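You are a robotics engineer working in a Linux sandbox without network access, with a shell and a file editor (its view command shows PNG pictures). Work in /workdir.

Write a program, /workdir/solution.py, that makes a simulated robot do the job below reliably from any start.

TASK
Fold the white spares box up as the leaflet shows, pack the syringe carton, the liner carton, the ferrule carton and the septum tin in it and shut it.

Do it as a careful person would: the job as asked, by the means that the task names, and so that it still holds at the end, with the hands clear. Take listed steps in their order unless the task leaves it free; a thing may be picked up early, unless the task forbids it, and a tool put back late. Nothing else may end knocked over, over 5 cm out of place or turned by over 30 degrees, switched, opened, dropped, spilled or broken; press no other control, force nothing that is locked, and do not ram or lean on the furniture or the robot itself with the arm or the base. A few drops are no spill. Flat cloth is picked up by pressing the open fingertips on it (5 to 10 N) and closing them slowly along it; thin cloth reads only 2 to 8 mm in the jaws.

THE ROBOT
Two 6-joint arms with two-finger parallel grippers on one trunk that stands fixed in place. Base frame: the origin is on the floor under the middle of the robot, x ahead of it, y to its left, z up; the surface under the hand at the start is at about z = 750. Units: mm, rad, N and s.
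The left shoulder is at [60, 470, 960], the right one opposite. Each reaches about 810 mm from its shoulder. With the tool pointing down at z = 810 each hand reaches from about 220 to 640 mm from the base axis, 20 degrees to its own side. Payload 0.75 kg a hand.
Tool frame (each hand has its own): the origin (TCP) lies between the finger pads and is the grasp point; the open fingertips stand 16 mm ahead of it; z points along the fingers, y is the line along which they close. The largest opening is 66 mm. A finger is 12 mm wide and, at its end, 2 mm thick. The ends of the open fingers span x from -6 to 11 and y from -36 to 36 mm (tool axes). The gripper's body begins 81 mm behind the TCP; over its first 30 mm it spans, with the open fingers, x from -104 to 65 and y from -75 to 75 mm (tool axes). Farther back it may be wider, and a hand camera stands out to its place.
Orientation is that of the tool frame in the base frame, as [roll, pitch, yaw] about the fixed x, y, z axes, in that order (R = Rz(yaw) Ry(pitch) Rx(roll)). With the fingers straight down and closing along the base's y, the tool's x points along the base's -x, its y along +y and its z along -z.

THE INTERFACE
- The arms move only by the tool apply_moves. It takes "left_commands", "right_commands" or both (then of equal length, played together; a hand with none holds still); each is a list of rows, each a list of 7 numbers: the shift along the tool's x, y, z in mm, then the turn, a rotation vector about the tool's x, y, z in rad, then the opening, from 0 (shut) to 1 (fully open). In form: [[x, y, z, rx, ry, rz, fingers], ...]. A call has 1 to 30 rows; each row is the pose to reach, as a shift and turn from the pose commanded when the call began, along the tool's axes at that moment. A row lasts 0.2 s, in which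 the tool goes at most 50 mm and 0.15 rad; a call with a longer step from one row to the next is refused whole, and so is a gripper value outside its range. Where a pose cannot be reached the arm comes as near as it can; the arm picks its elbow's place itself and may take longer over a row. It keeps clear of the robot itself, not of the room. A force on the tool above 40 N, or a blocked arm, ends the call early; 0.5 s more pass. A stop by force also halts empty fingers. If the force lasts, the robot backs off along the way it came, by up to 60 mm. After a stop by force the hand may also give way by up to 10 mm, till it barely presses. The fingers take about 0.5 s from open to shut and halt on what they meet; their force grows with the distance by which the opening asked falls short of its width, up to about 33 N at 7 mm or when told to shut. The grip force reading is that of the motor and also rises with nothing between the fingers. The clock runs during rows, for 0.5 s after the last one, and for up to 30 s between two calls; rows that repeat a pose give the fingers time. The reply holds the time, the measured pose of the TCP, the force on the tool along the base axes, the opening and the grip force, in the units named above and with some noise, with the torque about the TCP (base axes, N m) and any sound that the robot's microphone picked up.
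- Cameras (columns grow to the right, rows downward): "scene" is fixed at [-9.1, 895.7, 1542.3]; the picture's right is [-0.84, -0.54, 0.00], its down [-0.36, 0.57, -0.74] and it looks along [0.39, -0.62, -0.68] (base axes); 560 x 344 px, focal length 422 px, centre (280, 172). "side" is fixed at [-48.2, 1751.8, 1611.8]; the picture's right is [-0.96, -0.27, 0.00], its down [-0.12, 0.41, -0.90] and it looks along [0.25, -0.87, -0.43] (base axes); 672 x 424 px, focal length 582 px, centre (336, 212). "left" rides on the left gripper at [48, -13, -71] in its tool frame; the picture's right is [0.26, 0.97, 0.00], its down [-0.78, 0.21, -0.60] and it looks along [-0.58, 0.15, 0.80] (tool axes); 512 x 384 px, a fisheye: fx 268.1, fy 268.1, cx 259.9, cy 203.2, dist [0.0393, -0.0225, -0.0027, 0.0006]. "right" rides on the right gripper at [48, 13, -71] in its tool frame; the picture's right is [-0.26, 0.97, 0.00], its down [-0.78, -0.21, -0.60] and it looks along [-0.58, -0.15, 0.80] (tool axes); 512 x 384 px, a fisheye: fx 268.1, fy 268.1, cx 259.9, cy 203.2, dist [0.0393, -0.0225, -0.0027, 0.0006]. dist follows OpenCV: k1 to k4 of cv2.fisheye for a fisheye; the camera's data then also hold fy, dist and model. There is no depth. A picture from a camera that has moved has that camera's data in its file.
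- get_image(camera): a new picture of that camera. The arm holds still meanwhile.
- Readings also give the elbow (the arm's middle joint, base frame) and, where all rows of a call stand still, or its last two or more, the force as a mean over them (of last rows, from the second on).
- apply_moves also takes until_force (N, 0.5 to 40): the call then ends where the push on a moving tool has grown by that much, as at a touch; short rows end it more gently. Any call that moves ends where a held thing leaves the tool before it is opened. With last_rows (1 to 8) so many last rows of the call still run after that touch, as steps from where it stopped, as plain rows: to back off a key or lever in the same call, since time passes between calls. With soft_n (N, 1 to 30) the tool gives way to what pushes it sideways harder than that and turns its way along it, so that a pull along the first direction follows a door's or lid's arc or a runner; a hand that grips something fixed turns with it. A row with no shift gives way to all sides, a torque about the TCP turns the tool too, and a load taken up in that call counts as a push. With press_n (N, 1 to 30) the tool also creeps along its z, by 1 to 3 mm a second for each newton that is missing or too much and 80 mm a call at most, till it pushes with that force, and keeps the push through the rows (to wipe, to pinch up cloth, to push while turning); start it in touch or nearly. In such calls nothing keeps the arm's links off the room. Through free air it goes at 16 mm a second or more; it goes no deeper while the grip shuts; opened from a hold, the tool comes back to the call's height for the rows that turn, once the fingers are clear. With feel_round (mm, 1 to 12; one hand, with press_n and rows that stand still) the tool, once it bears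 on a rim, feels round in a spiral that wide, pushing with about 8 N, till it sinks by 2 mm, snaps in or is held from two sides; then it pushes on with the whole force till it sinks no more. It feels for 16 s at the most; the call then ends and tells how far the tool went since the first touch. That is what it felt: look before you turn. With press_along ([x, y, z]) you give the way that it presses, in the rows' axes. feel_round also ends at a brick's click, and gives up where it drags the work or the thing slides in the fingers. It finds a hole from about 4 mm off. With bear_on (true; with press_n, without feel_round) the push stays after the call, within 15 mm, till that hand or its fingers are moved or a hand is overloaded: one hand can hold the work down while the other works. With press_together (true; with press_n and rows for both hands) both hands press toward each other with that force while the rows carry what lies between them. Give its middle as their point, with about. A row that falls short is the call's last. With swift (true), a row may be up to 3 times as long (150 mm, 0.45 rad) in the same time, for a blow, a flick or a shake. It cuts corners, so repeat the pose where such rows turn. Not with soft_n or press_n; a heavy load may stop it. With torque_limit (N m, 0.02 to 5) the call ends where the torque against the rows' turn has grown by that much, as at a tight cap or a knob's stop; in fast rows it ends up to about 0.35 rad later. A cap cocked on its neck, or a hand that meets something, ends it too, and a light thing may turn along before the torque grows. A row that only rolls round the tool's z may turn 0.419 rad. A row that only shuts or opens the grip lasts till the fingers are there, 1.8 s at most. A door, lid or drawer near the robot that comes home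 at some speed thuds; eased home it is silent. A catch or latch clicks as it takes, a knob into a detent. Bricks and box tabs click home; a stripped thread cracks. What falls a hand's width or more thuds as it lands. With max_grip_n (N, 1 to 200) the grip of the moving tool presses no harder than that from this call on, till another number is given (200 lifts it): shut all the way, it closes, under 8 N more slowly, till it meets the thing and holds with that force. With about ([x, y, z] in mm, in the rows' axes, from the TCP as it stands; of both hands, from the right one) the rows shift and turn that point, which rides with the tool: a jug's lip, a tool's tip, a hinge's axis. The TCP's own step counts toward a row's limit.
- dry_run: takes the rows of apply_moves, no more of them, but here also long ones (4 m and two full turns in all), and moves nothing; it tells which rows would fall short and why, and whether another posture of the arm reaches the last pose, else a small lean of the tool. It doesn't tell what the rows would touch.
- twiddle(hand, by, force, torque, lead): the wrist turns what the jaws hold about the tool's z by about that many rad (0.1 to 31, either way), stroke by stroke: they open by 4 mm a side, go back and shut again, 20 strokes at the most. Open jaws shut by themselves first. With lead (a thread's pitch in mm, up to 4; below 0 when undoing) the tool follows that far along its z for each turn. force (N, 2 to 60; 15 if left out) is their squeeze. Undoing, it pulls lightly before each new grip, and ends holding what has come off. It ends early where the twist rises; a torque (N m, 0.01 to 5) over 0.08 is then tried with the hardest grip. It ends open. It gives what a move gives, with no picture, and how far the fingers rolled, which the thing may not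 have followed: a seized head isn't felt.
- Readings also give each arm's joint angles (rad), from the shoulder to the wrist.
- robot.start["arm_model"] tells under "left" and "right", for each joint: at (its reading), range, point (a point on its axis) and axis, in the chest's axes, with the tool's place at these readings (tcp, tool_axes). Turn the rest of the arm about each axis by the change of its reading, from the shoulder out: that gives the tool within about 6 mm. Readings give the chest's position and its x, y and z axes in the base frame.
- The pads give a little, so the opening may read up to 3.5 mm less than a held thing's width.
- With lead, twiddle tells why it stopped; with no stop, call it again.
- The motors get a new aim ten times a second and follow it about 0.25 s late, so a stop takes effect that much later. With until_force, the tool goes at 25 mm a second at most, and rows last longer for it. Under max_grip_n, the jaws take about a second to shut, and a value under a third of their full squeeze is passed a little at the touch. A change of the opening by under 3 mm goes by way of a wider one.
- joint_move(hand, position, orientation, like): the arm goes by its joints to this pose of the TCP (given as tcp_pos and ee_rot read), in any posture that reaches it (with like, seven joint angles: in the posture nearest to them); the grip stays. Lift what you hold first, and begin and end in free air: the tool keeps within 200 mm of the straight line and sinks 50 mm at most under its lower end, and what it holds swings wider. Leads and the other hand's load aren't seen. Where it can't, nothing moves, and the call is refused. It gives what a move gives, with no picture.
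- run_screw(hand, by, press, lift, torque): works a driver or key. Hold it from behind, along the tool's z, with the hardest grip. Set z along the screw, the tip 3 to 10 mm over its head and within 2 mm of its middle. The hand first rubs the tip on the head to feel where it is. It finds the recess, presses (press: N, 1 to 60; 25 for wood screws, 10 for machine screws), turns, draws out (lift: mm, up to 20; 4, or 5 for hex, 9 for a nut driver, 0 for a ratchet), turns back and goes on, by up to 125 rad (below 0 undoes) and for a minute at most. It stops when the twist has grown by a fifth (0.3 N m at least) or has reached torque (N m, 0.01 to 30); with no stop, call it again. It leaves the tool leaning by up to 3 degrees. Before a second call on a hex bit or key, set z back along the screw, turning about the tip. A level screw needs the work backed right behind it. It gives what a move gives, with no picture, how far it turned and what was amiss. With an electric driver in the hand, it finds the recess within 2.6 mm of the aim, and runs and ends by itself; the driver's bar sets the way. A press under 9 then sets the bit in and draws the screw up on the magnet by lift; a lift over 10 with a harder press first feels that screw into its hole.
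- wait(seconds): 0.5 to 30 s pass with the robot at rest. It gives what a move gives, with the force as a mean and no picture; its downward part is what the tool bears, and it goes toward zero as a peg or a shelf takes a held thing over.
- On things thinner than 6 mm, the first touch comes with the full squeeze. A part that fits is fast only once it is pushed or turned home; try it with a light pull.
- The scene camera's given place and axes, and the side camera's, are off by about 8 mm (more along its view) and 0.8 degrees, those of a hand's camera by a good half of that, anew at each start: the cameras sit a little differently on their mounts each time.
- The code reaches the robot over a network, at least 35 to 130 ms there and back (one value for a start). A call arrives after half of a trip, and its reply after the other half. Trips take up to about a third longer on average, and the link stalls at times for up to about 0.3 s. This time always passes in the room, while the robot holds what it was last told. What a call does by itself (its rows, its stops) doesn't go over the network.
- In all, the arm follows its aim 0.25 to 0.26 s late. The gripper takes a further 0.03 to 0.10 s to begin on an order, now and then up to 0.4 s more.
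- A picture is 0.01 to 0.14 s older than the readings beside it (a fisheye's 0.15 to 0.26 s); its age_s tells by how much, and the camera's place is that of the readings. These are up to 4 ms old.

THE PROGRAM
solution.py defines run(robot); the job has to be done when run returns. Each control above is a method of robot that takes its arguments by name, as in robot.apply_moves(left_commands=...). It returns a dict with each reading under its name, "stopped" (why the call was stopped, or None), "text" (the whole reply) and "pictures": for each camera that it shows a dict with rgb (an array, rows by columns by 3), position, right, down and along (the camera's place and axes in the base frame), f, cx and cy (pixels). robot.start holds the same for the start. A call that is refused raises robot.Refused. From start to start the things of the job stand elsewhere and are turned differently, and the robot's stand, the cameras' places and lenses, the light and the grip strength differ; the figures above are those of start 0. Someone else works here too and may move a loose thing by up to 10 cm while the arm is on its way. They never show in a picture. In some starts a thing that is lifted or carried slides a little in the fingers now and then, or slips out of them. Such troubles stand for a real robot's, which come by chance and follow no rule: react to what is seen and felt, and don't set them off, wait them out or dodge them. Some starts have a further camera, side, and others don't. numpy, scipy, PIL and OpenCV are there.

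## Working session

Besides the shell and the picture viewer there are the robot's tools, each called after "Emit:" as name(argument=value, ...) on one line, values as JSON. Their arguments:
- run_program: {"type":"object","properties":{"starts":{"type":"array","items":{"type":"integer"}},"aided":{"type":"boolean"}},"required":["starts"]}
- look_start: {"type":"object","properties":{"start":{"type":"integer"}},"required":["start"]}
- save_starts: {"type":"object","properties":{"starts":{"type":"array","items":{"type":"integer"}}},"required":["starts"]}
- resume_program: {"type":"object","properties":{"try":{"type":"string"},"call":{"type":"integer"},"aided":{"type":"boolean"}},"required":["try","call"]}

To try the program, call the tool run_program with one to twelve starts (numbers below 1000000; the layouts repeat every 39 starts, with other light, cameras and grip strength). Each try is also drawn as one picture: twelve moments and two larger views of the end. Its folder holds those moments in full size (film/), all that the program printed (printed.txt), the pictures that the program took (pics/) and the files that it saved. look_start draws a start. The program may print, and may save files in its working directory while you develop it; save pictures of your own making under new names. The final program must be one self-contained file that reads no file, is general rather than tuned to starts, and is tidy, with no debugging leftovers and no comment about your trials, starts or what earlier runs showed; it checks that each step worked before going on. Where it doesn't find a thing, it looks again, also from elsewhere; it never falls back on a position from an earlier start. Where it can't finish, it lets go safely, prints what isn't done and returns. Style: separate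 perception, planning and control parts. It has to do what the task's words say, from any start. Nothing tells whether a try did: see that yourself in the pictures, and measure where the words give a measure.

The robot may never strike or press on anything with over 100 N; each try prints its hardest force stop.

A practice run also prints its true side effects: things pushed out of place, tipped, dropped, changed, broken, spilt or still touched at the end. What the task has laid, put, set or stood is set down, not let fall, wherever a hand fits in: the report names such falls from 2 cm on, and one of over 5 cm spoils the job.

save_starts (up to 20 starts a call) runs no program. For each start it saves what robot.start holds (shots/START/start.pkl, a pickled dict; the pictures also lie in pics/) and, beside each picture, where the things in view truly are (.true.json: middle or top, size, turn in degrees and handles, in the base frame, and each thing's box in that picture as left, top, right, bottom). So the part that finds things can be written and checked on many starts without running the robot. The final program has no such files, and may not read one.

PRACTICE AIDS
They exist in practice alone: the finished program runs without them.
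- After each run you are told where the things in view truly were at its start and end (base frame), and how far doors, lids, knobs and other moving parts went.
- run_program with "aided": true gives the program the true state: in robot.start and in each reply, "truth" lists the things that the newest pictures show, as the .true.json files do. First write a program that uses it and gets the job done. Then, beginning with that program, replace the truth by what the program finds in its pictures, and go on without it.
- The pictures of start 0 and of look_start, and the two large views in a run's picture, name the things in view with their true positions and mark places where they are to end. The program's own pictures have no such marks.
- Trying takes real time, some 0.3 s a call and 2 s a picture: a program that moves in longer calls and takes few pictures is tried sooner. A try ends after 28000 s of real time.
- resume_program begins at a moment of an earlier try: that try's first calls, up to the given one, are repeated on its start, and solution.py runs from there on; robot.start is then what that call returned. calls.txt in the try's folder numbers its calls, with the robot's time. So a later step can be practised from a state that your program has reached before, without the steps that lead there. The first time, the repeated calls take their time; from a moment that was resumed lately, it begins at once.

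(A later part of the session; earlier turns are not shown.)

```bash
cd /workdir && cat new/f_plan.py new/h_work.py
```

```text
# =====================================================================================
# Planning: the tool's paths, and places for the box that both arms can work at
# =====================================================================================

TIP_MIDDLE = 2.6                    # the middle of the fingertips along the tool's x
INNER, MIDDLE, OUTER = -1, 0, 1     # which fingertip a point is meant for
DECK_X, DECK_Z = 192.0, 822.0       # front and top of the robot's own deck
FREE_DEPTH = 372.0                  # from the bench's near edge to the leaflet and the glassware
BODY_POINTS = 25                    # the last so many of a hand's points lie on the gripper's body
SIDES = ("side_r", "side_l")
SLANT = -48.0                       # the right hand's tilt at the front wall


class Step:
    """A pose for the tool to pass, with the fingers' opening in mm (None: as before).
    Where it bears on something, it is to push down with that many newtons."""

    def __init__(self, T, opening=None, push=0.0):
        self.T, self.opening, self.push = T, opening, push

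    def raised(self, mm):
        return Step(pose(None, mm * Z) @ self.T, self.opening)

    def drawn_back(self, mm):
        return Step(self.T @ pose(None, -mm * Z), self.opening)


def xz(x, z):
    return vec(x, 0, z)


def tool_pose(point, along, closing, opening=0.0, finger=MIDDLE, flip=1):
    """The pose that has a fingertip at the point; the OUTER finger is the one on the closing axis' far side."""
    z = unit(along)
    y = flip * unit(np.asarray(closing, float) - z * (z @ closing))
    R = np.c_[np.cross(y, z), y, z]
    return pose(R, np.asarray(point, float) - R @ (TIP_MIDDLE, flip * finger * opening / 2, TIP))


def spring_back(held):
    """The angle at which a crease comes to rest after it was held at an angle."""
    return 0.62 * max(held - 11.0, 0.0)


class Crease:
    """Paths in the plane across a level crease: x leads out along the flat flap and z up, from the hinge's axis.
    A tool with a positive tilt leans over the panel that the flap hangs on; lean tips it along the crease."""

    def __init__(self, floor, name, flip=1, along=0.0, lean=0.0):
        p = PANELS[name]
        across = np.cross(Z, p.outward)
        self.frame = floor @ pose(np.c_[p.outward, across, Z], p.hinge + along * across)
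        self.name, self.length, self.flip, self.lean = name, p.length, flip, lean

    @staticmethod
    def on_flap(angle, r, outside=0.0):
        return xz(r * cos(angle) + outside * sin(angle), r * sin(angle) - outside * cos(angle))

    def tool(self, point, tilt, opening=0.0, finger=MIDDLE):
        along = xz(sin(tilt), -cos(tilt)) * cos(self.lean) + Y * sin(self.lean)
        return self.frame @ tool_pose(point, along, xz(cos(tilt), sin(tilt)), opening, finger, self.flip)

    def step(self, point, tilt, opening=0.0, finger=MIDDLE, push=0.0):
        return Step(self.tool(point, tilt, opening, finger), opening, push)

    def fingertips(self, T, opening):
        """Where the inner and the outer fingertip of a tool's pose lie."""
        return apply(inv(self.frame) @ T, [(TIP_MIDDLE, k * self.flip * opening / 2, TIP) for k in (INNER, OUTER)])


class Grip:
    """A hold on a panel, given as the tool's pose in the blank's flat coordinates."""

    def __init__(self, floor, angles, name, held):
        self.floor, self.angles, self.name, self.held = floor, dict(angles), name, held

    @classmethod
    def at(cls, floor, angles, name, point, along, flip):
        return cls(floor, angles, name, tool_pose((*point, CARD / 2), (*along, 0), Z, flip=flip))

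    @classmethod
    def taken(cls, floor, angles, name, T):
        return cls(floor, angles, name, inv(panel_poses(floor, angles)[name]) @ T)

    def step(self, angles=None, opening=0.0, push=0.0):
        return Step(panel_poses(self.floor, {**self.angles, **(angles or {})})[self.name] @ self.held, opening, push)

    def path(self, *keys, push=0.0):
        """Steps that take the folds from their angles through each set of new ones."""
        steps, last = [], self.angles
        for key in keys:
            count = int(max(abs(key[h] - last[h]) for h in key) / 9) + 1
            steps += [self.step({**last, **{h: last[h] + t * (key[h] - last[h]) for h in key}}, 0.0, push)
                      for t in np.arange(1, count + 1) / count]
            last = {**last, **key}
        return steps


def grips_on(floor, angles, name):
    """The ways to hold an upright side, an ear, a wing or the raised lid's flap, each with its demerit.
    A side that is pulled outward stays so; the hand therefore holds it a little more upright than it stands."""
    angles = {**angles, **{side: min(angles[side] + 4, 86) for side in SIDES if angles[side] < 86}}
    panel = PANELS[name]
    s = np.sign(panel.hinge[0])
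    if name.startswith("side"):
        ways = [((s * 130, 0), (-s * cos(lean), sin(lean)), abs(lean)) for lean in (0, -15, 15)]
    elif name.startswith("ear"):
        ways = [((s * 128.5, panel.hinge[1] + 39 * panel.outward[1]), (-s, 0), 0)]
    elif name.startswith("wing"):
        ways = [((s * 125.5, 256), (-s * sin(lean), -cos(lean)), abs(lean - 20)) for lean in (0, 10, 20, 30)]
    else:
        ways = [((0, 319), (sin(lean), -cos(lean)), abs(lean)) for lean in (0, -15, 15)]
    return [(Grip.at(floor, angles, name, point, along, flip), cost) for point, along, cost in ways for flip in (1, -1)]


def front_point(front, top, inner, r, outside=0.0):
    """A point of the inner wall, r from its hinge, in the plane across the front wall's crease."""
    return (Crease.on_flap(front, PANELS["front"].length) + Crease.on_flap(front + top, PANELS["top"].length)
            + Crease.on_flap(front + top + inner, r, outside))


def hand_points(opening):
    """Points on the fingers and on the front of the gripper's body, in the tool's frame."""
    fingers = [(x, s * (opening / 2 + y), TIP - back) for s in (-1, 1)
               for x, y, back in ((TIP_MIDDLE, 1, 0), (0, 8, 20), (0, 12, 45), (0, 12, 70))]
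    return np.array(fingers + [(x, y, -81) for x in (-104, -62, -20, 22, 65) for y in (-75, -38, 0, 38, 75)], float)


def box_points(poses, names=NAMES):
    """Points all over the box, or over some of its panels, some 20 mm apart."""
    points = []
    for name in names:
        panel = PANELS[name]
        low, high = panel.outline.min(0), panel.outline.max(0)
        grid = np.meshgrid(*[np.linspace(a, b, int((b - a) / 20) + 2) for a, b in zip(low, high)], [CARD / 2])
        points.append(apply(poses[name], np.stack(grid, -1).reshape(-1, 3)))
    return np.vstack(points)


class Workplace:
    """What stands round the box, and what follows from it for paths and places."""

    def __init__(self):
        self.edge, self.tray = DECK_X, None

    @property
    def far(self):
        return self.edge + FREE_DEPTH

    def has_room_at(self, point):
        """Whether a point lies on the free part of the bench."""
        return self.edge - 25 < point[0] < self.far + 25 and -520 < point[1] < 660

    def level_at(self, point):
        return TRAY_FLOOR if self.tray.beyond([point]).max() < 0 else 0.0

    def clearance(self, arm, step):
        """How far the hand keeps from the deck, the bench, its own arm's foot and the things at the back."""
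        p = apply(step.T, hand_points(step.opening or 0.0))
        deck = np.maximum(p[:, 0] - DECK_X, p[:, 2] - DECK_Z)
        foot = np.linalg.norm(p[:, :2] - arm.chain.shoulder[:2], axis=1) - 105
        back = max(self.far, self.tray.corners()[:, 0].max() + 5 if self.tray else 0) + 0.55 * (p[:, 2] - TABLE_Z) - p[:, 0]
        return min(deck.min(), foot.min(), back.min(), p[-BODY_POINTS:, 2].min() - TABLE_Z + 10)

    def ease(self, arm, steps):
        """How comfortably an arm follows a path: up to 1, and below 0 where it cannot."""
        postures = [arm.posture(steps[0].T)]
        for step in steps:
            postures.append(None if postures[-1] is None else arm.eye.joints(step.T, postures[-1]))
        if postures[-1] is None:
            return -2.0
        q = np.array(postures)
        joints = min(*map(arm.chain.margin, q), (q[:, 2].min() - 0.35) / 2)
        wrist_bend = np.abs(q[:, 4]).min()
        forearm_swing = 1.5 if q[:, 4].min() < 0 < q[:, 4].max() else np.abs(np.diff(q[:, 3])).max()
        room = min(self.clearance(arm, step) for step in steps)
        return min((joints - 0.02) / 0.25, 0.3 + wrist_bend / 0.4, (1.2 - forearm_swing) / 0.5, room / 15, 1.0)

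    def choose(self, arm, ways, path):
        """Of some ways, each with its demerit, the number of the one whose path suits the arm best."""
        merits = [self.ease(arm, path(way)) - cost / 100 for way, cost in ways]
        if max(merits) < -1:
            raise Trouble(f"the {arm.side} arm has no room for the move")
        return int(np.argmax(merits))

    def clear_of_tray(self, x, y, yaw, half_width, front, gap):
        """The first place from y on at which the box, reaching so far to its front, keeps a gap to the tray."""
        def footprint(y):
            return Patch(apply(flat_pose(x, y, 0, yaw), (0, (100 - front) / 2, 0)), yaw, (2 * half_width, 100 + front, 0))

        while self.tray and self.tray.gap(footprint(y)) < gap:
            y += 2.0
        return x, y, yaw

    def place_for_right_side(self, yaw):
        """The flat blank can be dragged, but not turned."""
        reach = box_points(panel_poses(flat_pose(0, 0, 0, yaw), {}))[:, 0].max()
        return self.clear_of_tray(min(min(self.edge + 170, 420) + max(yaw - 12, 0), self.far - reach - 5), 290, yaw, 130, 192, 10)

    def place_for_left_side(self):
        return self.clear_of_tray(np.clip(self.edge + 175, 425, 440), 305, 0.0, 130, 192, 10)

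    def place_for_ears(self):
        x = max(self.edge + 152, 400)
        return self.clear_of_tray(x, 290 + 1.3 * (x - 400), 0.0, 110, 192, 10)

    def place_for_front(self, angle):
        """A place as near to the right arm as the tray allows, with the front wall at an angle."""
        x, front, gap = (382, 192, 32) if angle < 13 else (362, 85 + 26 / np.tan(np.radians(angle)), 8)
        return self.clear_of_tray(max(self.edge + 112, x), 235, -10.0, 93, front, gap)

    def place_for_lid(self):
        return self.clear_of_tray(np.clip(self.edge + 135, 390, self.far - 138), 225, -5.0, 93, 85, 12)

    def place_for_closing(self):
        return self.clear_of_tray(max(self.edge + 108, 345), 215, -5.0, 93, 85, 8)


def way_through_air(arm, target, obstacles):
    """Steps to a target with the joints turning evenly, lifted where the hand would come near the box or the bench."""
    q0, q1 = arm.q_aim, arm.posture(target.T)
    if arm.chain.margin(q1) < 0.01:
        raise Trouble(f"the {arm.side} arm cannot reach {target.T[:3, 3].round()}")
    count = int(max(np.abs(q1 - q0).max() / 0.12, np.linalg.norm(target.T[:3, 3] - arm.aim.T[:3, 3]) / 18)) + 1
    poses = [arm.eye.tool(q0 + t * (q1 - q0)) for t in np.linspace(0, 1, count + 1)]
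    hand, needed = hand_points(max(target.opening, arm.aim.opening)), []
    if arm.load is not None:
        hand = np.vstack([hand, arm.load])
    for T in poses:
        p = apply(T, hand)
        near = np.linalg.norm(p[:, None, :2] - obstacles[None, :, :2], axis=2) < 32
        below = np.where(near, obstacles[None, :, 2] + 14, TABLE_Z + 45).max(1, initial=TABLE_Z + 45)
        needed.append(T[2, 3] + (below - p[:, 2]).max())
    needed = ndimage.maximum_filter1d(needed, 3)
    heights = np.minimum(np.maximum.accumulate(needed), np.maximum.accumulate(needed[::-1])[::-1])
    return [Step(T, arm.aim.opening if k == 0 else target.opening).raised(max(h - T[2, 3], 0.0))
            for k, (T, h) in enumerate(zip(poses, heights))] + [target]


class Hold:
    """A way to hold a thing from above: across its width or its length, with the fingers tilted in their own plane,
    at its middle or so far from it."""

    def __init__(self, size, across, tilt, off=0.0):
        self.width, self.tilt = size[across], tilt
        turn = rot(Z, 0 if across else 90)
        along = turn @ xz(sin(tilt), -cos(tilt))
        height = max(size[2] - 22, 4.5) + 4.8 * sin(abs(tilt))
        self.T = tool_pose(xz(off, height) + 8 * along * (1, 1, 0), along, turn @ Y)

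    def step(self, patch, turn, opening):
        """The hold on a thing that lies as the patch does, or turned into itself."""
        return Step(patch.pose @ pose(rot(Z, turn)) @ self.T, opening)

    def around(self, patch, turn, gap):
        return self.step(patch, turn, min(self.width + 2 * gap, FULL_OPENING))


class Packing:
    """Where things are to go and how they are held, given the box and where the other things lie."""

    WALLS = [((0, -78), (183, 10)), ((-62, 78), (60, 8)), ((62, 78), (60, 8)), ((-92, 0), (4, 163)), ((92, 0), (4, 163))]
    FINGER = [(0, 2.4, 5), (8, 5.6, 7), (15, 8.5, 9), (30, 14.6, 13), (48, 19, 14), (70, 24, 15)]

    def __init__(self, bench, poses, others):
        self.bench, self.floor, self.others = bench, poses["floor"], others
        self.walls = [self.in_box(middle, 0, (*size, 55), 0.0) for middle, size in self.WALLS]
        self.inside = self.in_box((0, 2), 0, (180, 150, 55), 0.0)
        self.lid = box_points(poses, ("lid", "wing_l", "wing_r", "flap"))

    def in_box(self, middle, yaw, size, base=CARD):
        return Patch(apply(self.floor, (*middle, 0)), yaw_of(self.floor) + yaw, size, base)

    def room(self, step):
        """How far the hand keeps from the box and the other things."""
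        fingers = [(k * x, s * (step.opening / 2 + y), TIP - back)
                   for back, y, x in self.FINGER for k in (-1, 0, 1) for s in (-1, 1)]
        points = apply(step.T, np.vstack([fingers, hand_points(step.opening)[-BODY_POINTS:]]))
        to_lid = np.linalg.norm(points[:, None] - self.lid, axis=2).min() - 14
        return min([to_lid] + [block.distance(points).min() for block in self.walls + self.others])

    def best_turn(self, arm, thing, hold, patch, gap):
        """Of the turns of a thing into itself the one that suits the arm best, after its merit."""
        def merit(turn):
            step = hold.around(patch, turn, gap)
            ease = self.bench.ease(arm, [step, step.raised(75)])
            return ease if ease < 0 else min(ease, 0.8 + min(self.room(step), 2) / 10)

        return max((merit(turn), turn) for turn in range(0, 360, 18 if thing.is_round else 180))

    def transfer(self, arm, thing, origin, goal):
        """The best way to take a thing to a goal: merit, hold, turn at the origin, turn at the goal."""
        ways, ends = [], [(-25, 36), (25, -36)] if origin.size[0] > 120 else []
        for across in (1,) if thing.is_round or origin.size[0] > 56 else (1, 0):
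            for tilt, off in [(tilt, 0) for tilt in (0, -10, 10, -20, 20, -30, 30, -40, 40)] + ends:
                hold = Hold(origin.size, across, tilt, off)
                taking, setting = self.best_turn(arm, thing, hold, origin, 6), self.best_turn(arm, thing, hold, goal, 2.5)
                ways.append((min(taking[0], setting[0]) - abs(tilt) / 100 - abs(off) / 150, hold, taking[1], setting[1]))
        return max(ways, key=lambda way: way[0])

    def slot(self, thing, size):
        """A thing's place in the box: its own slot, or the nearest free one, or else on top of the others."""
        shifts = sorted(itertools.product(range(-100, 101, 4), repeat=2), key=lambda d: np.hypot(*d))
        for shift in shifts:
            middle = np.add(thing.slot, shift)
            if np.all(np.abs(middle - (0, 9)) + np.divide(size[:2], 2) <= (77, 65)):
                patch = self.in_box(middle, 0, size)
                if all(patch.gap(other) > 1 for other in self.others):
                    return patch
        patch = self.in_box((0, 0), 0, size)
        patch.base = max(other.base + other.size[2] for other in self.others if patch.gap(other) < 2)
        return patch

    def handover(self, arms, thing, origin):
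        """A free place, on the tray or beside it, to which the one arm can bring a thing for the other, after its merit."""
        spots = itertools.product(np.arange(self.bench.edge + 40, 480, 15), range(-100, 141, 15), range(0, 180, 30))
        tray, best = self.bench.tray, (-np.inf, None)
        for x, y, yaw in sorted(spots, key=lambda s: np.hypot(s[0] - 330, 1.5 * (s[1] - 10))):
            spot = origin.at((x, y), yaw, self.bench.level_at((x, y, 0)))
            on_level = spot.corners()[:, 0].min() > self.bench.edge + 15 and (tray.holds(spot, 18) or tray.gap(spot) > 18)
            if on_level and all(spot.gap(other) > 16 for other in self.others) and self.inside.gap(spot) > 40:
                merit = self.transfer(arms[0], thing, origin, spot)[0]
                if merit >= best[0]:
                    merit = min(merit, self.transfer(arms[1], thing, spot, self.slot(thing, origin.size))[0])
                best = max(best, (merit, spot), key=lambda option: option[0])
                if merit > 0.45:
                    break
        return best


class Closing:
    """Steps of both hands for shutting the lid, in the box's plane of symmetry."""

    def __init__(self, floor, angles):
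        self.floor, self.slope = floor, angles["back"] + 0.75 * angles["lid"]

    def behind(self, y, z, tilt, finger=INNER):
        """The open left hand, one finger above the other; the lower one is the inner."""
        T = tool_pose((0, y, z), (0, -sin(tilt), -cos(tilt)), (0, -cos(tilt), sin(tilt)), FULL_OPENING, finger, -1)
        return Step(self.floor @ T, FULL_OPENING)

    def in_front(self, y, z, tilt=50, push=0.0):
        """The open right hand, its fingers abreast."""
        T = tool_pose((0, y, z), (0, sin(tilt), -cos(tilt)), X, flip=-1)
        return Step(self.floor @ T, FULL_OPENING, push)

    def on_flap(self, lid, flap, gap=0.0):
        T = panel_poses(pose(), {"back": 90, "lid": lid, "flap": flap})["flap"]
        outward = -T[:3, 2]
        return self.in_front(*(apply(T, (0, 318, 0)) + outward * (gap + 4.8 * abs(outward @ (0, cos(50), sin(50)))))[1:])

    def pushing_up(self):
        """The upper finger slides down the lid's back till the back wall stands; then the hand tips the lid over."""
        def under_lid(slope, r):
            y, z = Crease.on_flap(slope, r, 4)[::2]
            return self.behind(81.5 + y, z, 55 if slope < 60 else 58, OUTER)

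        start = self.slope - 10
        sliding = [under_lid(slope, r) for slope, r in ((60, 163), (72, 143)) if slope > start + 2]
        return ([under_lid(start - 4, 235), under_lid(start, 228), under_lid(start + 2, 188)] + sliding + [under_lid(85, 118)]
                + [self.behind(y, 35, tilt) for y, tilt in ((100, 58), (86, 58), (85, 48), (85, 39))])


# =====================================================================================
# Control: looking, moving the box about, and trying again
# =====================================================================================

class Worker:
    """What all parts of the job need."""

    PARKED = {"left": tool_pose((400, 330, 1010), -Z, Y), "right": tool_pose((330, -380, 960), -Z, Y)}

    def __init__(self, robot, bench):
        self.robot, self.bench = robot, bench
        self.tracker, self.left, self.right = robot.tracker, robot.left, robot.right
        self.missed = None      # the panel on which the fingers last shut in vain

    @property
    def floor(self):
        return self.tracker.floor()

    def angle(self, name):
        return self.tracker.angles()[name]

    def in_box(self, point, along, closing, opening=FULL_OPENING, finger=MIDDLE, flip=1, push=0.0):
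        """A step given in the frame of the box's floor."""
        return Step(self.floor @ tool_pose(point, along, closing, opening, finger, flip), opening, push)

    def park(self, arm):
        if np.linalg.norm(arm.aim.T[:3, 3] - self.PARKED[arm.side][:3, 3]) > 5:
            self.robot.go(arm, Step(self.PARKED[arm.side], FULL_OPENING))

    def over_box(self, y=0, height=190):
        return self.in_box((10, y, height), (-0.25, 0, -1), Y)

    def look(self, arm, stand, moved=4.0, guesses=None, **folds):
        """Finds the box and its folds from the step that stand gives for the box's place. It tries each of the guesses,
        or some angles for each fold that is named. Where the box is not seen, or has been moved, it looks again."""
        guesses = guesses or [dict(zip(folds, angles)) for angles in itertools.product(*folds.values())]
        self.tracker.box_may_move(moved, moved / 3)
        others = [lambda: stand().drawn_back(45)] + [lambda y=y: self.over_box(y, 230) for y in (0, 90, -60) if arm is self.left]
        view = stand
        for _ in range(8):
            self.robot.go(arm, Step(view().T, stand().opening))
            before = self.floor
            if self.tracker.see_box(self.robot.picture(arm), arm.side, arm.q, guesses):
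                if view is stand and np.abs(self.floor - before)[:3, 3].max() < 15:
                    return
                view = stand
            elif others:
                self.tracker.box_may_move(6, 2)
                view = others.pop(0)
            else:
                break
        raise Trouble("the box cannot be made out")

    def let_go(self):
        """Frees both hands from whatever they touch, and lifts them."""
        for arm in (self.left, self.right):
            arm.halted()
            away = Step(arm.pose, min(arm.width + 20, FULL_OPENING))
            steps = [away.raised(2), away.raised(2), away.drawn_back(45).raised(15)] if arm.pose[2, 3] < TABLE_Z + 200 else [away]
            for step in steps:
                with suppress(Trouble):
                    self.robot.move(arm, [step], speed=60, rest=1)
        for arm in (self.left, self.right):
            with suppress(Trouble):
                self.robot.jump(arm, arm.pose)
        self.tracker.box_may_move(10, 3)

    def until(self, done, action, tries, aim, act_first=False):
        """Repeats an action till a check finds that it has worked."""
        for attempt in range(tries + 1):
            try:
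                if not (act_first and attempt == 0) and done():
                    return
                if attempt < tries:
                    action()
            except Trouble as trouble:
                print(f"Trying again to {aim}: {trouble}")
                self.let_go()
        raise Trouble(f"could not {aim}")

    def ease_of_holding(self, name, path):
        return max(self.bench.ease(self.left, path(grip)) for grip, _ in grips_on(self.floor, self.tracker.angles(), name))

    def take(self, name, path):
        """Takes hold of a panel with the left hand, in the way that suits a path best.
        After a miss it doubts the panel's angle."""
        def grips():
            return grips_on(self.floor, self.tracker.angles(), name)

        def stand(grip):
            return grip.step(opening=40).drawn_back(60)

        way = self.bench.choose(self.left, grips(), lambda grip: [stand(grip)] + path(grip))
        doubts = {name: np.arange(0, 101, 10)} if self.missed == name else {}
        self.look(self.left, lambda: stand(grips()[way][0]), **doubts)
        grip = grips()[way][0]
        self.robot.travel(self.left, [grip.step(opening=26).drawn_back(mm) for mm in (35, 0)], speed=80)
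        self.robot.open(self.left, 0)
        self.missed = None if 0.7 < self.left.width < 5 else name
        if self.missed:
            raise Trouble(f"no hold on {name}")
        return grip

    def release(self, arm, opening=22, back=60):
        self.robot.open(arm, opening, rest=1)
        self.robot.move(arm, [arm.aim.drawn_back(back)])

    def is_at(self, place, mm=12):
        return np.linalg.norm(self.floor[:2, 3] - place[:2]) < mm and abs(yaw_of(self.floor) - place[2]) < mm / 2

    def drag(self, place):
        """Shifts the box to a place with the fingertips pressed on its floor."""
        arm, robot = self.left, self.robot
        self.look(arm, lambda: self.in_box((0, 0, 90), -Z, Y))
        robot.travel(arm, [self.in_box((0, 0, CARD + 7), -Z, Y)])
        robot.move(arm, [self.in_box((0, 0, CARD), -Z, Y, push=18)], speed=25, rest=1)
        start, shift = arm.pose[:2, 3], place[:2] - self.floor[:2, 3]
        aim = arm.aim.T
        for _ in range(3):
            short = np.r_[shift - (arm.pose[:2, 3] - start), 0]
            if np.abs(short).max() > 5:
                aim = pose(None, short) @ aim
                robot.move(arm, [Step(aim, push=18)], speed=50, rest=1)
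        self.tracker.place_box(*self.floor[:2, 3] + arm.pose[:2, 3] - start, yaw_of(self.floor), 8, 2)
        robot.move(arm, [self.in_box((0, 0, CARD), -Z, Y, push=9), self.in_box((0, 0, 80), -Z, Y)])

    def slide(self, place):
        """Slides the box to a place by an upright side; where the hand can hold none, it drags it."""
        def path(grip):
            goal = flat_pose(*place[:2], grip.floor[2, 3] + 1, place[2])
            shift = [blend(pose(None, Z) @ grip.floor, goal, t) @ inv(grip.floor) for t in np.linspace(0, 1, 6)]
            return [Step(T @ grip.step().T, 0) for T in shift]

        sides = sorted(SIDES, key=lambda name: name == self.missed)
        side = next((name for name in sides if self.angle(name) > 60 and self.ease_of_holding(name, path) > 0.1), None)
        if side is None:
            self.drag(place)
        else:
            self.robot.move(self.left, path(self.take(side, path)), speed=90, turn=20, rest=1, carrying=True)
            self.tracker.place_box(*place, 4, 2)
            self.release(self.left)
        self.look(self.left, lambda: self.over_box(height=130))

    def bring_to(self, place, mm=12):
        self.until(lambda: self.is_at(place, mm), lambda: self.slide(place), 3, "move the box")


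class Survey(Worker):
    """Finds the blank, the bench's edge and the tray, and learns how the left hand truly lies."""

    def settle_cameras(self):
        for arm in (self.left, self.right):
            view = View(self.robot.robot.start["pictures"][arm.side])
            for shift in ((30, 0, -20), (60, 30, -50), (0, -40, -50), None):
                if self.tracker.see_fingers(view, arm.side, arm.width) or shift is None:
                    break
                self.robot.jump(arm, pose(None, shift) @ arm.pose)
                view = self.robot.picture(arm)

    def find_blank(self):
        arm, tracker = self.left, self.tracker
        for x, y in ((370, 300), (390, 230), (400, 380), (430, 300)):
            self.robot.jump(arm, tool_pose((x, y, 1000), (-0.3, 0, -1), Y))
            self.robot.move(arm, [arm.aim], rest=1)
            view = self.robot.picture(arm)
            tracker.find_blank(view, arm.side, arm.q)
            tracker.box_may_move(6, 1)
            if tracker.see_box(view, arm.side, arm.q):
                break
        else:
            raise Trouble("the box's blank was not found")
        tracker.box_may_move(20, 3)
        for stand in (((0, 60, 130), (-0.4, 0, -1), Y), ((-20, 0, 90), (0, -0.3, -1), (-1, 0.5, 0)),
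                      ((20, 0, 90), (0, 0.4, -1), X), ((0, -30, 90), -Z, (0.5, 1, 0))):
            if self.bench.ease(arm, [self.in_box(*stand)]) > 0:
                self.look(arm, lambda: self.in_box(*stand), moved=0.0)

    def find_edge(self):
        for x, y in ((370, 270), (400, 200), (420, 330)):
            self.robot.go(self.left, Step(tool_pose((x, y, 960), (-0.65, 0, -1), Y), FULL_OPENING))
            edge = find_bench_edge(self.robot.shot(self.left), y)
            if edge is not None:
                hidden_by_deck = edge < DECK_X + 15
                self.bench.edge = DECK_X - 12 if hidden_by_deck else edge + 6
                return
        raise Trouble("the bench's edge was not found")

    def find_tray(self):
        shots = []
        self.park(self.right)
        for stands in (((430, 190), (380, 70)), ((470, 90), (340, 0))):
            for x, y in stands:
                self.robot.go(self.left, Step(tool_pose((x, y, 950), (0, -0.1, -1), (1, -0.3, 0)), FULL_OPENING))
                shots.append(self.robot.shot(self.left))
            self.bench.tray = find_tray(shots)
            if self.bench.tray:
                return
        raise Trouble("the tray was not found")
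```

```bash
cd /workdir && cat new/i_fold.py new/y_job.py
```

```text
# =====================================================================================
# Control: folding
# =====================================================================================

class Folder(Worker):
    """Raises flat flaps from the bench and bends them far enough for them to stay."""

    RAISED = 19.5       # from this angle on a fingertip fits under a flap's edge
    FORK_TILT = -14     # leaning away from the crease keeps the fingers from wedging on a low flap

    def crease(self, name, tilts, leans=(0,)):
        """Gives a function for the crease at the box's place, with the turn of the hand that suits these tilts."""
        ways = [((flip, lean), abs(lean) * 1.5) for lean in leans for flip in (1, -1)]

        def path(way):
            crease = Crease(self.floor, name, way[0], lean=way[1])
            return [crease.step(xz(25 - 0.9 * t, 5 + 0.3 * t), t, 50 - 0.8 * t) for t in tilts]

        flip, lean = ways[self.bench.choose(self.left, ways, path)][0]
        return lambda: Crease(self.floor, name, flip, lean=lean)

    def look_at_flap(self, name, most):
        crease = self.crease(name, range(-5, 31, 5))
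        self.look(self.left, lambda: crease().step(xz(PANELS[name].length - 20, 95), 0, FULL_OPENING),
                  7.0, **{name: np.arange(0, most + 1, 10)})
        return self.angle(name)

    def pinch(self, name):
        """Sets one fingertip on the panel beside the crease and the other on the bench beside the flap's edge,
        squeezes the flap between them and rolls the hand, so that the edge is lifted."""
        arm, robot, crease = self.left, self.robot, self.crease(name, range(-5, 31, 5))()
        n, roll = crease.length * cos(self.angle(name)), 30 if name == "side_r" else 36
        opening, tilt, beside = min(FULL_OPENING, n + 18.5), -4.6, xz(n + 3.5, -CARD / 2)
        robot.travel(arm, [crease.step(beside + z * Z, tilt, opening, OUTER) for z in (30, 7)], speed=100)
        push = robot.press(arm, lambda push: crease.step(beside, tilt, opening, OUTER, push), 22, 14)
        moments = []
        for _ in range(12):
            tilt += 0.45
            robot.move(arm, [crease.step(beside, tilt, opening, OUTER, push)])
            moments.append(crease.frame[:3, 1] @ arm.torque)
            inner, outer = crease.fingertips(arm.pose, arm.width)
            if len(moments) > 1 and (moments[-1] > min(np.median(moments[:-1]) + 0.45, 0.5) or inner[2] - outer[2] < 2.1):
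                break
        squeeze = max(3.1, outer[0] - n + 6.5)
        shut = opening - squeeze
        robot.move(arm, [Step(crease.tool(beside - 0.6 * squeeze * X, tilt, opening - 0.6 * squeeze, OUTER), shut, push)], rest=1)
        pivot, inset = crease.fingertips(arm.aim.T, arm.width + 1)[0], arm.width + 1 - n

        def rolled(by, lift=0):
            span = inset * cos(by) + np.sqrt(n * n - (inset * sin(by))**2)
            return crease.tool(pivot + xz(-by / 12, lift), tilt + by, span, INNER)

        turns = (1, 2.5, 4.5, 7, 10, 14, *np.arange(roll, 16, -5)[::-1])
        robot.move(arm, [Step(rolled(by), shut, push) for by in turns], turn=28)
        if arm.squeeze > 1.5:
            robot.wait(3)
        robot.move(arm, [Step(rolled(roll, 3), shut), Step(rolled(roll, 14), FULL_OPENING),
                         crease.step(xz(n / 2, 60), 0.6 * roll, FULL_OPENING)], speed=100)
        self.tracker.expect(name, 18, 8)

    def fork(self, crease):
        """Slips a finger under the raised edge and shuts on the flap while standing it up, till it lies
        along the fingers or is wedged between them. Gives the hold's radius."""
        arm, robot, angle, tilt = self.left, self.robot, self.angle(crease.name), self.FORK_TILT
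        down, outward = xz(sin(tilt), -cos(tilt)), xz(cos(tilt), sin(tilt))

        def tip(a):
            return crease.on_flap(a, crease.length, CARD / 2) + drop * down

        def span(a):
            return (drop * cos(a - tilt) + CARD) / sin(a - tilt)

        def holding(a, squeeze):
            return Step(crease.tool(tip(a), tilt, span(a), OUTER), max(span(a) - squeeze, 0.0), np.interp(a, (38, 60), (0, 5)))

        drop = min((crease.on_flap(angle, crease.length, CARD / 2)[2] - 2.5) / cos(tilt), 22)
        opening = span(angle) + 22
        beside = crease.step(tip(angle) + 7 * outward + 1.8 * Z, tilt, opening, OUTER)
        robot.go(arm, beside.drawn_back(60))
        robot.travel(arm, [beside.drawn_back(mm) for mm in (20, 5)], speed=100)
        robot.move(arm, [beside, holding(angle, -4), holding(angle, 1)], speed=25, rest=1)
        robot.move(arm, [holding(a, 3 + 4 * t) for t, a in zip(np.linspace(0, 1, 12), np.linspace(angle, 90 + tilt, 12))],
                   speed=30, rest=2, late=True)
        if not 0.7 < arm.width < 10.5:
            raise Trouble(f"no hold on {crease.name}")
        return crease.length - drop

    def bend(self, crease, radius, top):
        """Turns a flap that the fingers have forked about its crease, holds it there a while and lets it go."""
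        def holding(a, push=0.0):
            return crease.step(crease.on_flap(a, radius), a - 90, push=push)

        arm, robot, rest = self.left, self.robot, spring_back(top)
        robot.move(arm, [holding(a, 4) for a in np.linspace(90, top, 7)], turn=25, rest=1)
        robot.wait(5)
        robot.move(arm, [holding(a) for a in np.linspace(top, max(rest, 90 + self.FORK_TILT), 7)[1:]], turn=25)
        self.tracker.expect(crease.name, rest, 5)
        self.release(arm, back=50)

    def fold_side(self, name, place):
        self.bring_to(place(), 30)
        if self.angle(name) < self.RAISED:
            return self.pinch(name)
        crease = self.crease(name, range(self.FORK_TILT, 57, 7), (0, -10, 10, -18, 18))()
        self.bend(crease, self.fork(crease), 146)

    def stand_side(self, name, place):
        self.bring_to(place(), 15)
        self.until(lambda: self.look_at_flap(name, 90) > 75, lambda: self.fold_side(name, place), 12, "fold a side up")

    def roll(self, name, top, hold, rest):
        """Takes an ear or a wing by its edge and turns it about its crease, far beyond where it is to rest."""
        grip = self.take(name, lambda grip: [grip.step()] + grip.path({name: top}))
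        self.robot.move(self.left, grip.path({name: top}, push=3 if name.startswith("ear") else 0), rest=1)
        self.robot.wait(hold)
        self.robot.move(self.left, [grip.step({name: a}) for a in np.linspace(top, rest, 7)[1:]])
        self.tracker.expect(name, rest, 6)
        self.release(self.left)

    def look_at_ear(self, name):
        middle = PANELS[name].hinge * (0.2, 0.7, 0) + 110 * Z
        self.look(self.left, lambda: self.in_box(middle, -Z, Y), 6.0, **{name: np.arange(0, 101, 10)})
        return self.angle(name)

    def turn_ear_in(self, name, least):
        def turn():
            within_reach = self.ease_of_holding(name, lambda grip: [grip.step()] + grip.path({name: 166})) > 0.15
            self.bring_to(self.bench.place_for_ears(), 32 if within_reach else 10)
            self.roll(name, 166, 3, 88)

        self.until(lambda: self.look_at_ear(name) > least, turn, 4, "turn an ear in", act_first=True)

    def fold_sides_and_ears(self):
        self.stand_side("side_r", lambda: self.bench.place_for_right_side(yaw_of(self.floor)))
        self.stand_side("side_l", self.bench.place_for_left_side)
        for name, least in (("ear_lb", 60), ("ear_rb", 60), ("ear_rf", 78), ("ear_lf", 78)):
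            self.turn_ear_in(name, least)


class FrontWall(Worker):
    """The left hand pins the box while the right one sweeps the front wall up and over. Then the left hand
    shuts the double wall, and the right one presses its tabs home."""

    FOLDS = ("front", "top", "inner")
    RISING = [(12, 3, 3), (25, 6, 5), (40, 7, 6), (55, 7, 6), (70, 7, 6), (82, 8, 7)]
    BENDING = [(92, 18, 10), (95, 38, 12), (93, 56, 14), (90, 72, 16), (88, 86, 16)]
    LOW_ENOUGH = 53.0       # the height of a fingertip on the inner wall when the ears lie nearly flat

    def __init__(self, robot, bench):
        super().__init__(robot, bench)
        self.bent = False

    def state(self):
        return vec(*(self.angle(name) for name in self.FOLDS))

    def expect_wall(self, state, spread):
        for name, angle in zip(self.FOLDS, state):
            self.tracker.expect(name, angle, spread)

    def finger(self, point, opening, push=0.0):
        """A step for the right hand's lower fingertip."""
        return Crease(self.floor, "front", -1, along=-55).step(point, SLANT, opening, OUTER, push)

    def on_wall(self, state, gap=0.0):
        """The right hand's lower fingertip on the inner wall, near its free edge."""
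        slope = sum(state)
        point = front_point(*state, np.interp(slope, (20, 60), (35, 39)), CARD / 2 + gap)
        thickness = Crease.on_flap(180 + SLANT, 2.4) * (slope > 180 + SLANT)
        push = 0 if gap else np.interp(slope, (138, 185), (0, 10))
        return self.finger(point + thickness, np.interp(slope, (20, 70), (60, 28)), push)

    def astride(self, x, z, opening, push=0.0):
        """A step for the left hand's inner fingertip."""
        return Crease(self.floor, "front", -1, along=48, lean=-22).step(xz(x, z), 0, opening, INNER, push)

    def see(self):
        """Both hands look at the wall."""
        guesses = [{"front": front} for front in range(0, 61, 12)]
        if self.bent:
            states = [(front, *curl) for front in (25, 52) for curl in ((5, 2), (30, 5), (50, 20), (45, 50))] + [(90, 82, 97)]
            guesses = [dict(zip(self.FOLDS, state)) for state in states]
        self.look(self.left, lambda: self.over_box(110, 170), guesses=guesses)
        self.look(self.right, lambda: self.finger(xz(160, 85), FULL_OPENING), 1.5, guesses)

    def pin_floor(self):
        def pin(height, push=0.0):
            return self.in_box((-25, 12, CARD + height), (0, -0.42, -1), Y, 20, push=push)

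        self.robot.go(self.left, pin(90))
        self.robot.travel(self.left, [pin(7)], speed=100)
        self.robot.press(self.left, lambda push: pin(0, push), 16, 14)

    def unpin_floor(self):
        self.robot.move(self.left, [self.left.aim.raised(80)])

    def slip_under(self):
        """The left hand lifts the box by a side, and sets it down with the flat wall on the right hand's lower finger."""
        def finger(beyond, z):
            return self.finger(xz(front_point(*self.state(), PANELS["inner"].length)[0] + beyond, z), FULL_OPENING)

        self.look(self.right, lambda: finger(35, 35), 1.0)
        self.robot.travel(self.right, [finger(10, 20), finger(10, 5)], speed=80)
        grip = self.take("side_l", lambda grip: [grip.step(), grip.step().raised(32)])
        self.robot.move(self.left, [grip.step().raised(32)], speed=60, rest=1, carrying=True)
        self.robot.move(self.right, [finger(-16, 4)], speed=50, rest=1)
        self.robot.move(self.left, [grip.step()], speed=40, rest=1)
        self.release(self.left)

    def approach_wall(self):
        """Brings the right hand's lower fingertip beside the raised wall."""
        self.robot.go(self.right, self.on_wall(self.state(), 14).drawn_back(30))
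        self.robot.travel(self.right, [self.on_wall(self.state(), 6)], speed=60)

    def sweep_path(self):
        """The states of the wall on its way up and over, as far as the right arm reaches; and whether that is all the way."""
        now = self.state()
        states = [np.maximum(state, now) for state in self.RISING + self.BENDING if state[0] > now[0] + 3]
        if self.bent and now[1:].sum() > 35:
            end = vec(89, max(now[1] + 10, 102 - now[2]), now[2] + 10)
            states = [now + t * (end - now) for t in np.linspace(0.2, 1, 5)]
        reached = list(itertools.takewhile(lambda state: self.bench.ease(self.right, [self.on_wall(state)]) > 0.02, states))
        if len(reached) == len(states):
            return states, True
        return [state for state in reached if state[0] < 75], False

    def raise_partly(self, states):
        """Creases the wall so that it stays raised, and the box can go nearer to the right arm."""
        self.robot.move(self.right, [self.on_wall(state) for state in states], speed=60, rest=1)
        self.robot.wait(3)
        self.robot.move(self.right, [self.on_wall(state, 5) for state in states[::-1] if state[0] > 20], speed=90)
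        self.robot.move(self.right, [self.right.aim.drawn_back(50)])
        self.tracker.expect("front", spring_back(states[-1][0]), 8)

    def sweep(self, states):
        """Pushes the wall hard against the ears, whose edges then make both of its upper creases bend.
        Ears that are dragged inward hold the wall high; the fingertip then draws back till they slip flat."""
        right, robot, crease = self.right, self.robot, Crease(self.floor, "front", -1)
        self.bent, robot.clicks = True, 0
        self.expect_wall((52, 50, 25), 5)
        robot.move(right, [self.on_wall(state) for state in states], speed=50, rest=1)
        robot.insist(right, self.on_wall(states[-1]), 8)
        start, aim = crease.fingertips(right.pose, right.width)[1], right.aim
        for mm in range(5, 21, 3):
            tip = crease.fingertips(right.pose, right.width)[1]
            if tip[2] > self.LOW_ENOUGH and tip[0] - start[0] < 10:
                robot.move(right, [Step(pose(None, mm * crease.frame[:3, 0]) @ aim.T, aim.opening, aim.push)], speed=12, rest=1)

    def shut_wall(self):
        """The left hand goes down astride the double wall, takes the inner wall over from the right hand and swings it home."""
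        left, robot = self.left, self.robot
        robot.go(left, self.astride(-41, 80, 56))
        robot.travel(left, [self.astride(-41, 62, 56)], speed=70)
        robot.move(left, [self.astride(-41, 38, 50, 4)], speed=30, rest=1)
        robot.insist(left, self.astride(-36, 26, 43, 4), 10, speed=25)
        robot.move(self.right, [self.right.aim.raised(8), self.finger(xz(-26, 66), 28)], speed=50)
        shutting = [self.astride(-27, 19, 32), self.astride(-16, 17, 20), self.astride(-6.5, 18, 6)]
        robot.move(left, shutting, speed=20, rest=3, late=True)

    def free_tabs(self):
        """Tabs that jam on the floor slip on when the box is lifted a little by the squeezed wall."""
        for height, opening in ((21, 4), (24, 2), (27, 0)):
            if self.left.width > 11.5:
                self.robot.move(self.left, [self.astride(-6.5, height, opening)], speed=15, rest=5)

    def press_home(self):
        """The right hand presses the wall's ridge down while the left one works its sides, till both tabs click."""
        def beside(opening):
            self.robot.move(self.left, [self.astride(-3.4 - opening / 2, 17, opening)], rest=4)

        self.free_tabs()
        for push in (8, 16, 24, 32, 40):
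            if self.robot.clicks < 2:
                beside(11.5)
                if self.right.force[2] < 26:
                    self.robot.move(self.right, [self.finger(xz(-26, 48), 28, push)], speed=25, rest=2)
            if self.robot.clicks < 2:
                beside(6)

    def rock(self):
        """Tips the shut wall outward and back, which frees tabs that stand on the floor beside their slots."""
        frame = Crease(self.floor, "front").frame

        def tipped(angle, opening):
            return Step(frame @ pose(rot(Y, angle)) @ inv(frame) @ self.astride(-3.4 - opening / 2, 17, opening).T, opening)

        self.robot.move(self.right, [self.finger(xz(-26, 66), 28)], speed=40)
        rocking = [tipped(0, 6), tipped(10, 6), tipped(10, 14), tipped(0, 14), tipped(0, 11.5)]
        self.robot.move(self.left, rocking, speed=10, turn=12, rest=2)

    def latch(self):
        self.press_home()
        for _ in range(2):
            if self.robot.clicks < 2 and self.left.width < 12.5:
                self.rock()
                self.press_home()
        self.robot.move(self.right, [self.right.aim.raised(15), self.finger(xz(40, 100), 28)], speed=80)
        self.release(self.left, 40, 80)
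        self.expect_wall((90, 82, 97) if self.robot.clicks else (52, 45, 50), 3)
        for name in ("side_l", "side_r", "ear_lf", "ear_rf"):
            self.tracker.expect(name, 89, 2 if self.robot.clicks else 5)

    def looks_shut(self):
        return self.angle("front") > 82 and self.angle("top") + self.angle("inner") > 150

    def latch_anew(self):
        self.robot.go(self.right, self.finger(xz(-26, 80), 28))
        self.robot.go(self.left, self.astride(-20, 80, 33))
        self.robot.move(self.left, [self.astride(-20, 21, 33)], speed=40, rest=1)
        self.latch()

    def roll_over(self):
        if self.looks_shut():
            return self.latch_anew()
        flat = self.state()[0] < 13
        place = self.bench.place_for_front(self.state()[0])
        if not self.is_at(place, 25 if flat or self.sweep_path()[1] else 10):
            self.park(self.right)
            self.bring_to(place, 10)
            self.see()
        states, all_the_way = self.sweep_path()
        if not states:
            raise Trouble("the right arm has no room at the front wall")
        if flat:
            self.slip_under()
        self.pin_floor()
        if not flat:
            self.approach_wall()
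        if not all_the_way:
            self.raise_partly(states)
            return self.unpin_floor()
        self.sweep(states)
        self.unpin_floor()
        self.shut_wall()
        self.latch()

    def locked(self):
        """Whether both tabs have clicked and the rolled wall stays shut with the hands off it."""
        self.see()
        return self.looks_shut() and self.robot.clicks >= 2

    def fold(self):
        self.bring_to(self.bench.place_for_front(0))
        self.until(self.locked, self.roll_over, 6, "lock the front wall", act_first=True)


# =====================================================================================
# The job
# =====================================================================================

def stages(robot, bench):
    survey, folder, front, lid, packer, closer = (part(robot, bench) for part in (Survey, Folder, FrontWall, Lid, Packer, Closer))
    return [("setting the cameras", survey.settle_cameras), ("finding the blank", survey.find_blank),
            ("finding the bench's edge", survey.find_edge), ("finding the tray", survey.find_tray),
            ("folding the sides and ears", folder.fold_sides_and_ears), ("locking the front wall", front.fold),
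            ("raising the back wall", lid.raise_back), ("folding the wings and the flap", lid.fold_wings_and_flap),
            ("packing the four things", packer.pack), ("shutting the lid", closer.shut)]


def carry_out(worker, aim, stage):
    """Does a stage of the job, with a second go after letting everything loose; tells whether it worked."""
    for _ in range(2):
        try:
            stage()
            return True
        except Exception as trouble:    # whatever went wrong, the hands have to let go
            print(f"Trouble in {aim}: {trouble}")
            worker.let_go()
    return False


def run(robot):
    robot, bench = Robot(robot), Workplace()
    todo = stages(robot, bench)
    while todo and carry_out(Worker(robot, bench), *todo[0]):
        todo.pop(0)
    print("Not done: " + ", ".join(aim for aim, _ in todo) if todo else "The box is folded, packed and shut.")
```

```bash
cd /workdir && ls runs/094_start331; cat runs/094_start331/printed.txt | tail -n 40 | cut -c1-220; cat new/z_dev.py; ls *.py
```

```text
calls.txt
film
film.png
log.pkl
more.txt
pics
printed.txt
see_10.pkl
see_101.pkl
see_116.pkl
see_118.pkl
see_12.pkl
see_125.pkl
see_127.pkl
see_142.pkl
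see_156.pkl
see_168.pkl
see_170.pkl
see_177.pkl
see_179.pkl
see_189.pkl
see_191.pkl
see_201.pkl
see_203.pkl
see_21.pkl
see_213.pkl
see_215.pkl
see_225.pkl
see_227.pkl
see_234.pkl
see_242.pkl
see_245.pkl
see_255.pkl
see_257.pkl
see_267.pkl
see_269.pkl
see_279.pkl
see_281.pkl
see_291.pkl
see_293.pkl
see_3.pkl
see_303.pkl
see_305.pkl
see_315.pkl
see_317.pkl
see_327.pkl
see_329.pkl
see_345.pkl
see_347.pkl
see_357.pkl
see_359.pkl
see_369.pkl
see_37.pkl
see_371.pkl
see_381.pkl
see_383.pkl
see_393.pkl
see_395.pkl
see_405.pkl
see_407.pkl
see_417.pkl
see_419.pkl
see_429.pkl
see_431.pkl
see_5.pkl
see_53.pkl
see_68.pkl
see_7.pkl
see_70.pkl
see_72.pkl
see_78.pkl
see_91.pkl
see_93.pkl
see_95.pkl
solution.py
state_blank.pkl
state_cameras.pkl
state_ears.pkl
state_edge.pkl
state_tray.pkl


import pickle, time, sys, os, traceback
np.set_printoptions(suppress=True, linewidth=200)
SHORT = {'left side': 'side_l', 'right side': 'side_r', 'front wall': 'front', 'wall top': 'top', 'inner wall': 'inner', 'back wall': 'back', 'lid': 'lid', 'lid flap': 'flap',
         'left lid wing': 'wing_l', 'right lid wing': 'wing_r', 'left front ear': 'ear_lf', 'left back ear': 'ear_lb', 'right front ear': 'ear_rf', 'right back ear': 'ear_rb'}
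LONG = {v: k for k, v in SHORT.items()}
ABBR = dict(side_l='sl', side_r='sr', front='f', top='t', inner='i', back='b', lid='l', flap='fl', wing_l='wl', wing_r='wr', ear_lf='lf', ear_lb='lb', ear_rf='rf', ear_rb='rb')
START = int(os.getcwd().split('start')[-1].split('_')[0]) if 'start' in os.getcwd() else 0
V = START // 39
class Logged:
    def __init__(s, robot):
        s._r = robot; s.start = robot.start; s.Refused = robot.Refused; s.log = [('start', {}, robot.start)]; s.truth = {}; s.n = 0; s.clock = 0; s.cpu = 0; s.shown = {}
        s.take(robot.start)
    def take(s, r):
        s.clock = r.get('clock', s.clock)
        for t in r.get('truth') or []:
            s.truth[t['name'].replace('white spares box', 'box').replace('box ', '')] = (s.n, t)
    def __getattr__(s, k):
        f = getattr(s._r, k)
        def g(**a):
            if s.n > MOST: raise RuntimeError('too many calls')
            r = f(**a); s.n += 1; s.log.append((k, a, r if k == 'get_image' else {**r, 'pictures': None})); s.take(r); return r
        return g
def where(depth=2):
    names = []
    for f in traceback.extract_stack()[:-depth][::-1]:
        if f.name not in ('_took', '_order', '_play', 'move_both', 'move', 'travel', '<lambda>', 'took', 'open', 'press', 'see_box', 'seen') and len(names) < 2: names.append(f.name)
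    return '<'.join(names)
def tstr(L):
    b = L.truth.get('box'); out = ''
    if b: out = f"{b[1]['centre'][0]:.0f},{b[1]['centre'][1]:.0f},{b[1]['centre'][2] - 751:.0f},y{b[1]['yaw']:.0f}" + ('' if b[0] == L.n else '?')
    for k, h in SHORT.items():
        if k in L.truth:
            a = round(L.truth[k][1]['now'])
            if a != L.shown.get(h, 0): out += f" {ABBR[h]}={a}"; L.shown[h] = a
    return out
def instrument(R):
    L, tr = R.robot, R.tracker; took, see = R._took, tr.see_box; last = {}
    def _took(reply):
        took(reply); B = inv(tr.floor()); s = ''
        for arm in R.arms.values():
            p = apply(B @ arm.pose, (2.6, 0, TIP)); key = (*p.round(0), round(arm.width))
            if key != last.get(arm.side) or arm.aim.push: s += f"{arm.side[0].upper()}({p[0]:.0f},{p[1]:.1f},{p[2]:.1f} w{arm.width:.1f} g{arm.squeeze:.0f} F{arm.force[2]:.0f}) "
            last[arm.side] = key
        print(L.n, f"{L.clock:.0f}s", where(), s + '|', tstr(L), *[l for l in reply['text'].split('\n') if l.startswith('heard')], ('STOP ' + reply['stopped'][:90]) if reply['stopped'] else '')
    def seen(view, side, near, guesses=({},)):
        pickle.dump(dict(x=tr.belief.x, P=tr.belief.P, side=side, near=near, guesses=guesses, n=L.n), open(f'see_{L.n}.pkl', 'wb'))
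        t = time.process_time(); ok = see(view, side, near, guesses); B = tr.floor(); s = ''
        b = L.truth.get('box')
        if b: s = f"d({B[0, 3] - b[1]['centre'][0]:.0f},{B[1, 3] - b[1]['centre'][1]:.0f},y{yaw_of(B) - b[1]['yaw']:.0f})"
        for h, a in tr.angles().items():
            t0 = L.truth.get(LONG[h]); true = t0[1]['now'] if t0 else None
            if h in guesses[0] or (true is not None and abs(a - true) > 4): s += f" {ABBR[h]}{a:.0f}" + (f"/{true:.0f}" + ('' if t0[0] == L.n else '?') + ('!!' if abs(a - true) > 4 else '') if t0 else '')
        print(L.n, 'SEE', where(), side[0], 'ok' if ok else 'FAIL', f"{time.process_time() - t:.1f}s at {B[0, 3]:.0f},{B[1, 3]:.0f},y{yaw_of(B):.0f}", s); return ok
    R._took, tr.see_box = _took, seen
    global find_thing
    find = find_thing
    def found(shot, thing, bench):
        fit = find(shot, thing, bench); t = L.truth.get(thing.name)
        if fit and where().split('<')[0] != 'survey' or fit and fit[1] < 4: print(L.n, 'THING', thing.name[:4], fit[0].middle.round(), f"y{fit[0].yaw % 180:.0f} w{fit[0].size[1]:.0f} m{fit[1]:.1f}", t and (fit[0].middle - t[1]['centre'][:2]).round(), t and f"z{t[1]['centre'][2]:.0f} tilt{t[1].get('tilt')}", apply(inv(tr.floor()), (*fit[0].middle, 0))[:2].round())
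        return fit
    find_thing = found
    pick = Packer.pick
    def picked(s, arm, thing, hold, turn):
        print(L.n, 'PICK', arm.side, thing.name, 'width', hold.width, 'tilt', round(np.degrees(np.arccos(-hold.T[2, 2]))), 'turn', turn); return pick(s, arm, thing, hold, turn)
    Packer.pick = picked
def save_state(R, bench, tag):
    d = dict(x=R.tracker.belief.x, P=R.tracker.belief.P, start={k: v for k, v in R.robot.start.items() if k != 'pictures'}, truth=R.robot.truth, n=R.robot.n, clicks=R.clicks,
             edge=bench.edge, tray=bench.tray and (bench.tray.middle, bench.tray.yaw, bench.tray.size),
             arms={s: dict(command=a.command, aim=(a.aim.T, a.aim.opening, a.aim.push), q_aim=a.q_aim, way=a.way, learnt=a.learnt) for s, a in R.arms.items()})
    pickle.dump(d, open(f'state_{tag}.pkl', 'wb')); print('STATE', tag, 'call', R.robot.n, f"{R.robot.clock:.0f}s cpu {time.process_time():.0f} real {time.time() - T0:.0f}")
def load_state(L, path):
    d = pickle.load(open(path, 'rb')); now = L.start; L.start = {**d['start'], **now}; R = Robot(L); bench = Workplace()
    R.tracker.belief.x, R.tracker.belief.P = d['x'], d['P']; L.truth = {**d['truth'], **L.truth}; L.n = d['n']; R.clicks = d['clicks']
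    bench.edge, bench.tray = d['edge'], d['tray'] and Patch(*d['tray'])
    for s, a in R.arms.items():
        a.__dict__.update(d['arms'][s]); a.aim = Step(*a.aim)
    return R, bench
RESUME, LAST, T0, MOST = None, None, time.time(), 950
def run(robot):
    global RESUME, LAST
    sys.stdout = open('more.txt', 'w', buffering=1)
    if isinstance(RESUME, dict): RESUME = None if robot.start['clock'] < 1 else RESUME[START]
    if isinstance(LAST, tuple): LAST = LAST[bool(RESUME)]
    L = Logged(robot); R, bench = load_state(L, RESUME) if RESUME else (Robot(L), Workplace()); instrument(R)
    tags = 'cameras blank edge tray ears front back wings pack shut'.split(); todo = [(t, s) for t, (_, s) in zip(tags, stages(R, bench))]
    if RESUME: todo = todo[tags.index(RESUME.split('state_')[1][:-4]) + 1:]
    try:
        for tag, stage in todo:
            if not carry_out(Worker(R, bench), tag, stage): raise Trouble('gave up ' + tag)
            save_state(R, bench, tag)
            if tag == 'tray':
                t = L.truth.get('grey picking tray'); print('BENCH edge', round(bench.edge), 'tray', bench.tray.middle, bench.tray.yaw, t and (t[1]['centre'], t[1]['yaw'] % 180))
            if tag == LAST: break
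        print('DONE')
    except Trouble as e: print('TROUBLE', e)
    except Exception: print('CRASH', traceback.format_exc())
    finally: pickle.dump(L.log, open('log.pkl', 'wb'))
an1.py
an10.py
an11.py
an12.py
an13.py
an14.py
an15.py
an16.py
an17.py
an2.py
an3.py
an4.py
an5.py
an6.py
an7.py
an8.py
an9.py
dev.py
devp.py
dv.py
e1.py
e2.py
e3.py
e4.py
ed1.py
ed2.py
ed3.py
ed4.py
ed5.py
f19.py
final_A.py
fit0.py
fix.py
fr.py
ft.py
geo.py
lay.py
lim.py
mock.py
mock_more.py
off.py
ortho.py
p37.py
pk.py
q1.py
q2.py
res89.py
s1.py
s2.py
s3.py
s4.py
s5.py
sd.py
solution.py
sub.py
summ.py
sw.py
t1.py
t2.py
t3.py
t4.py
t5.py
t6.py
```

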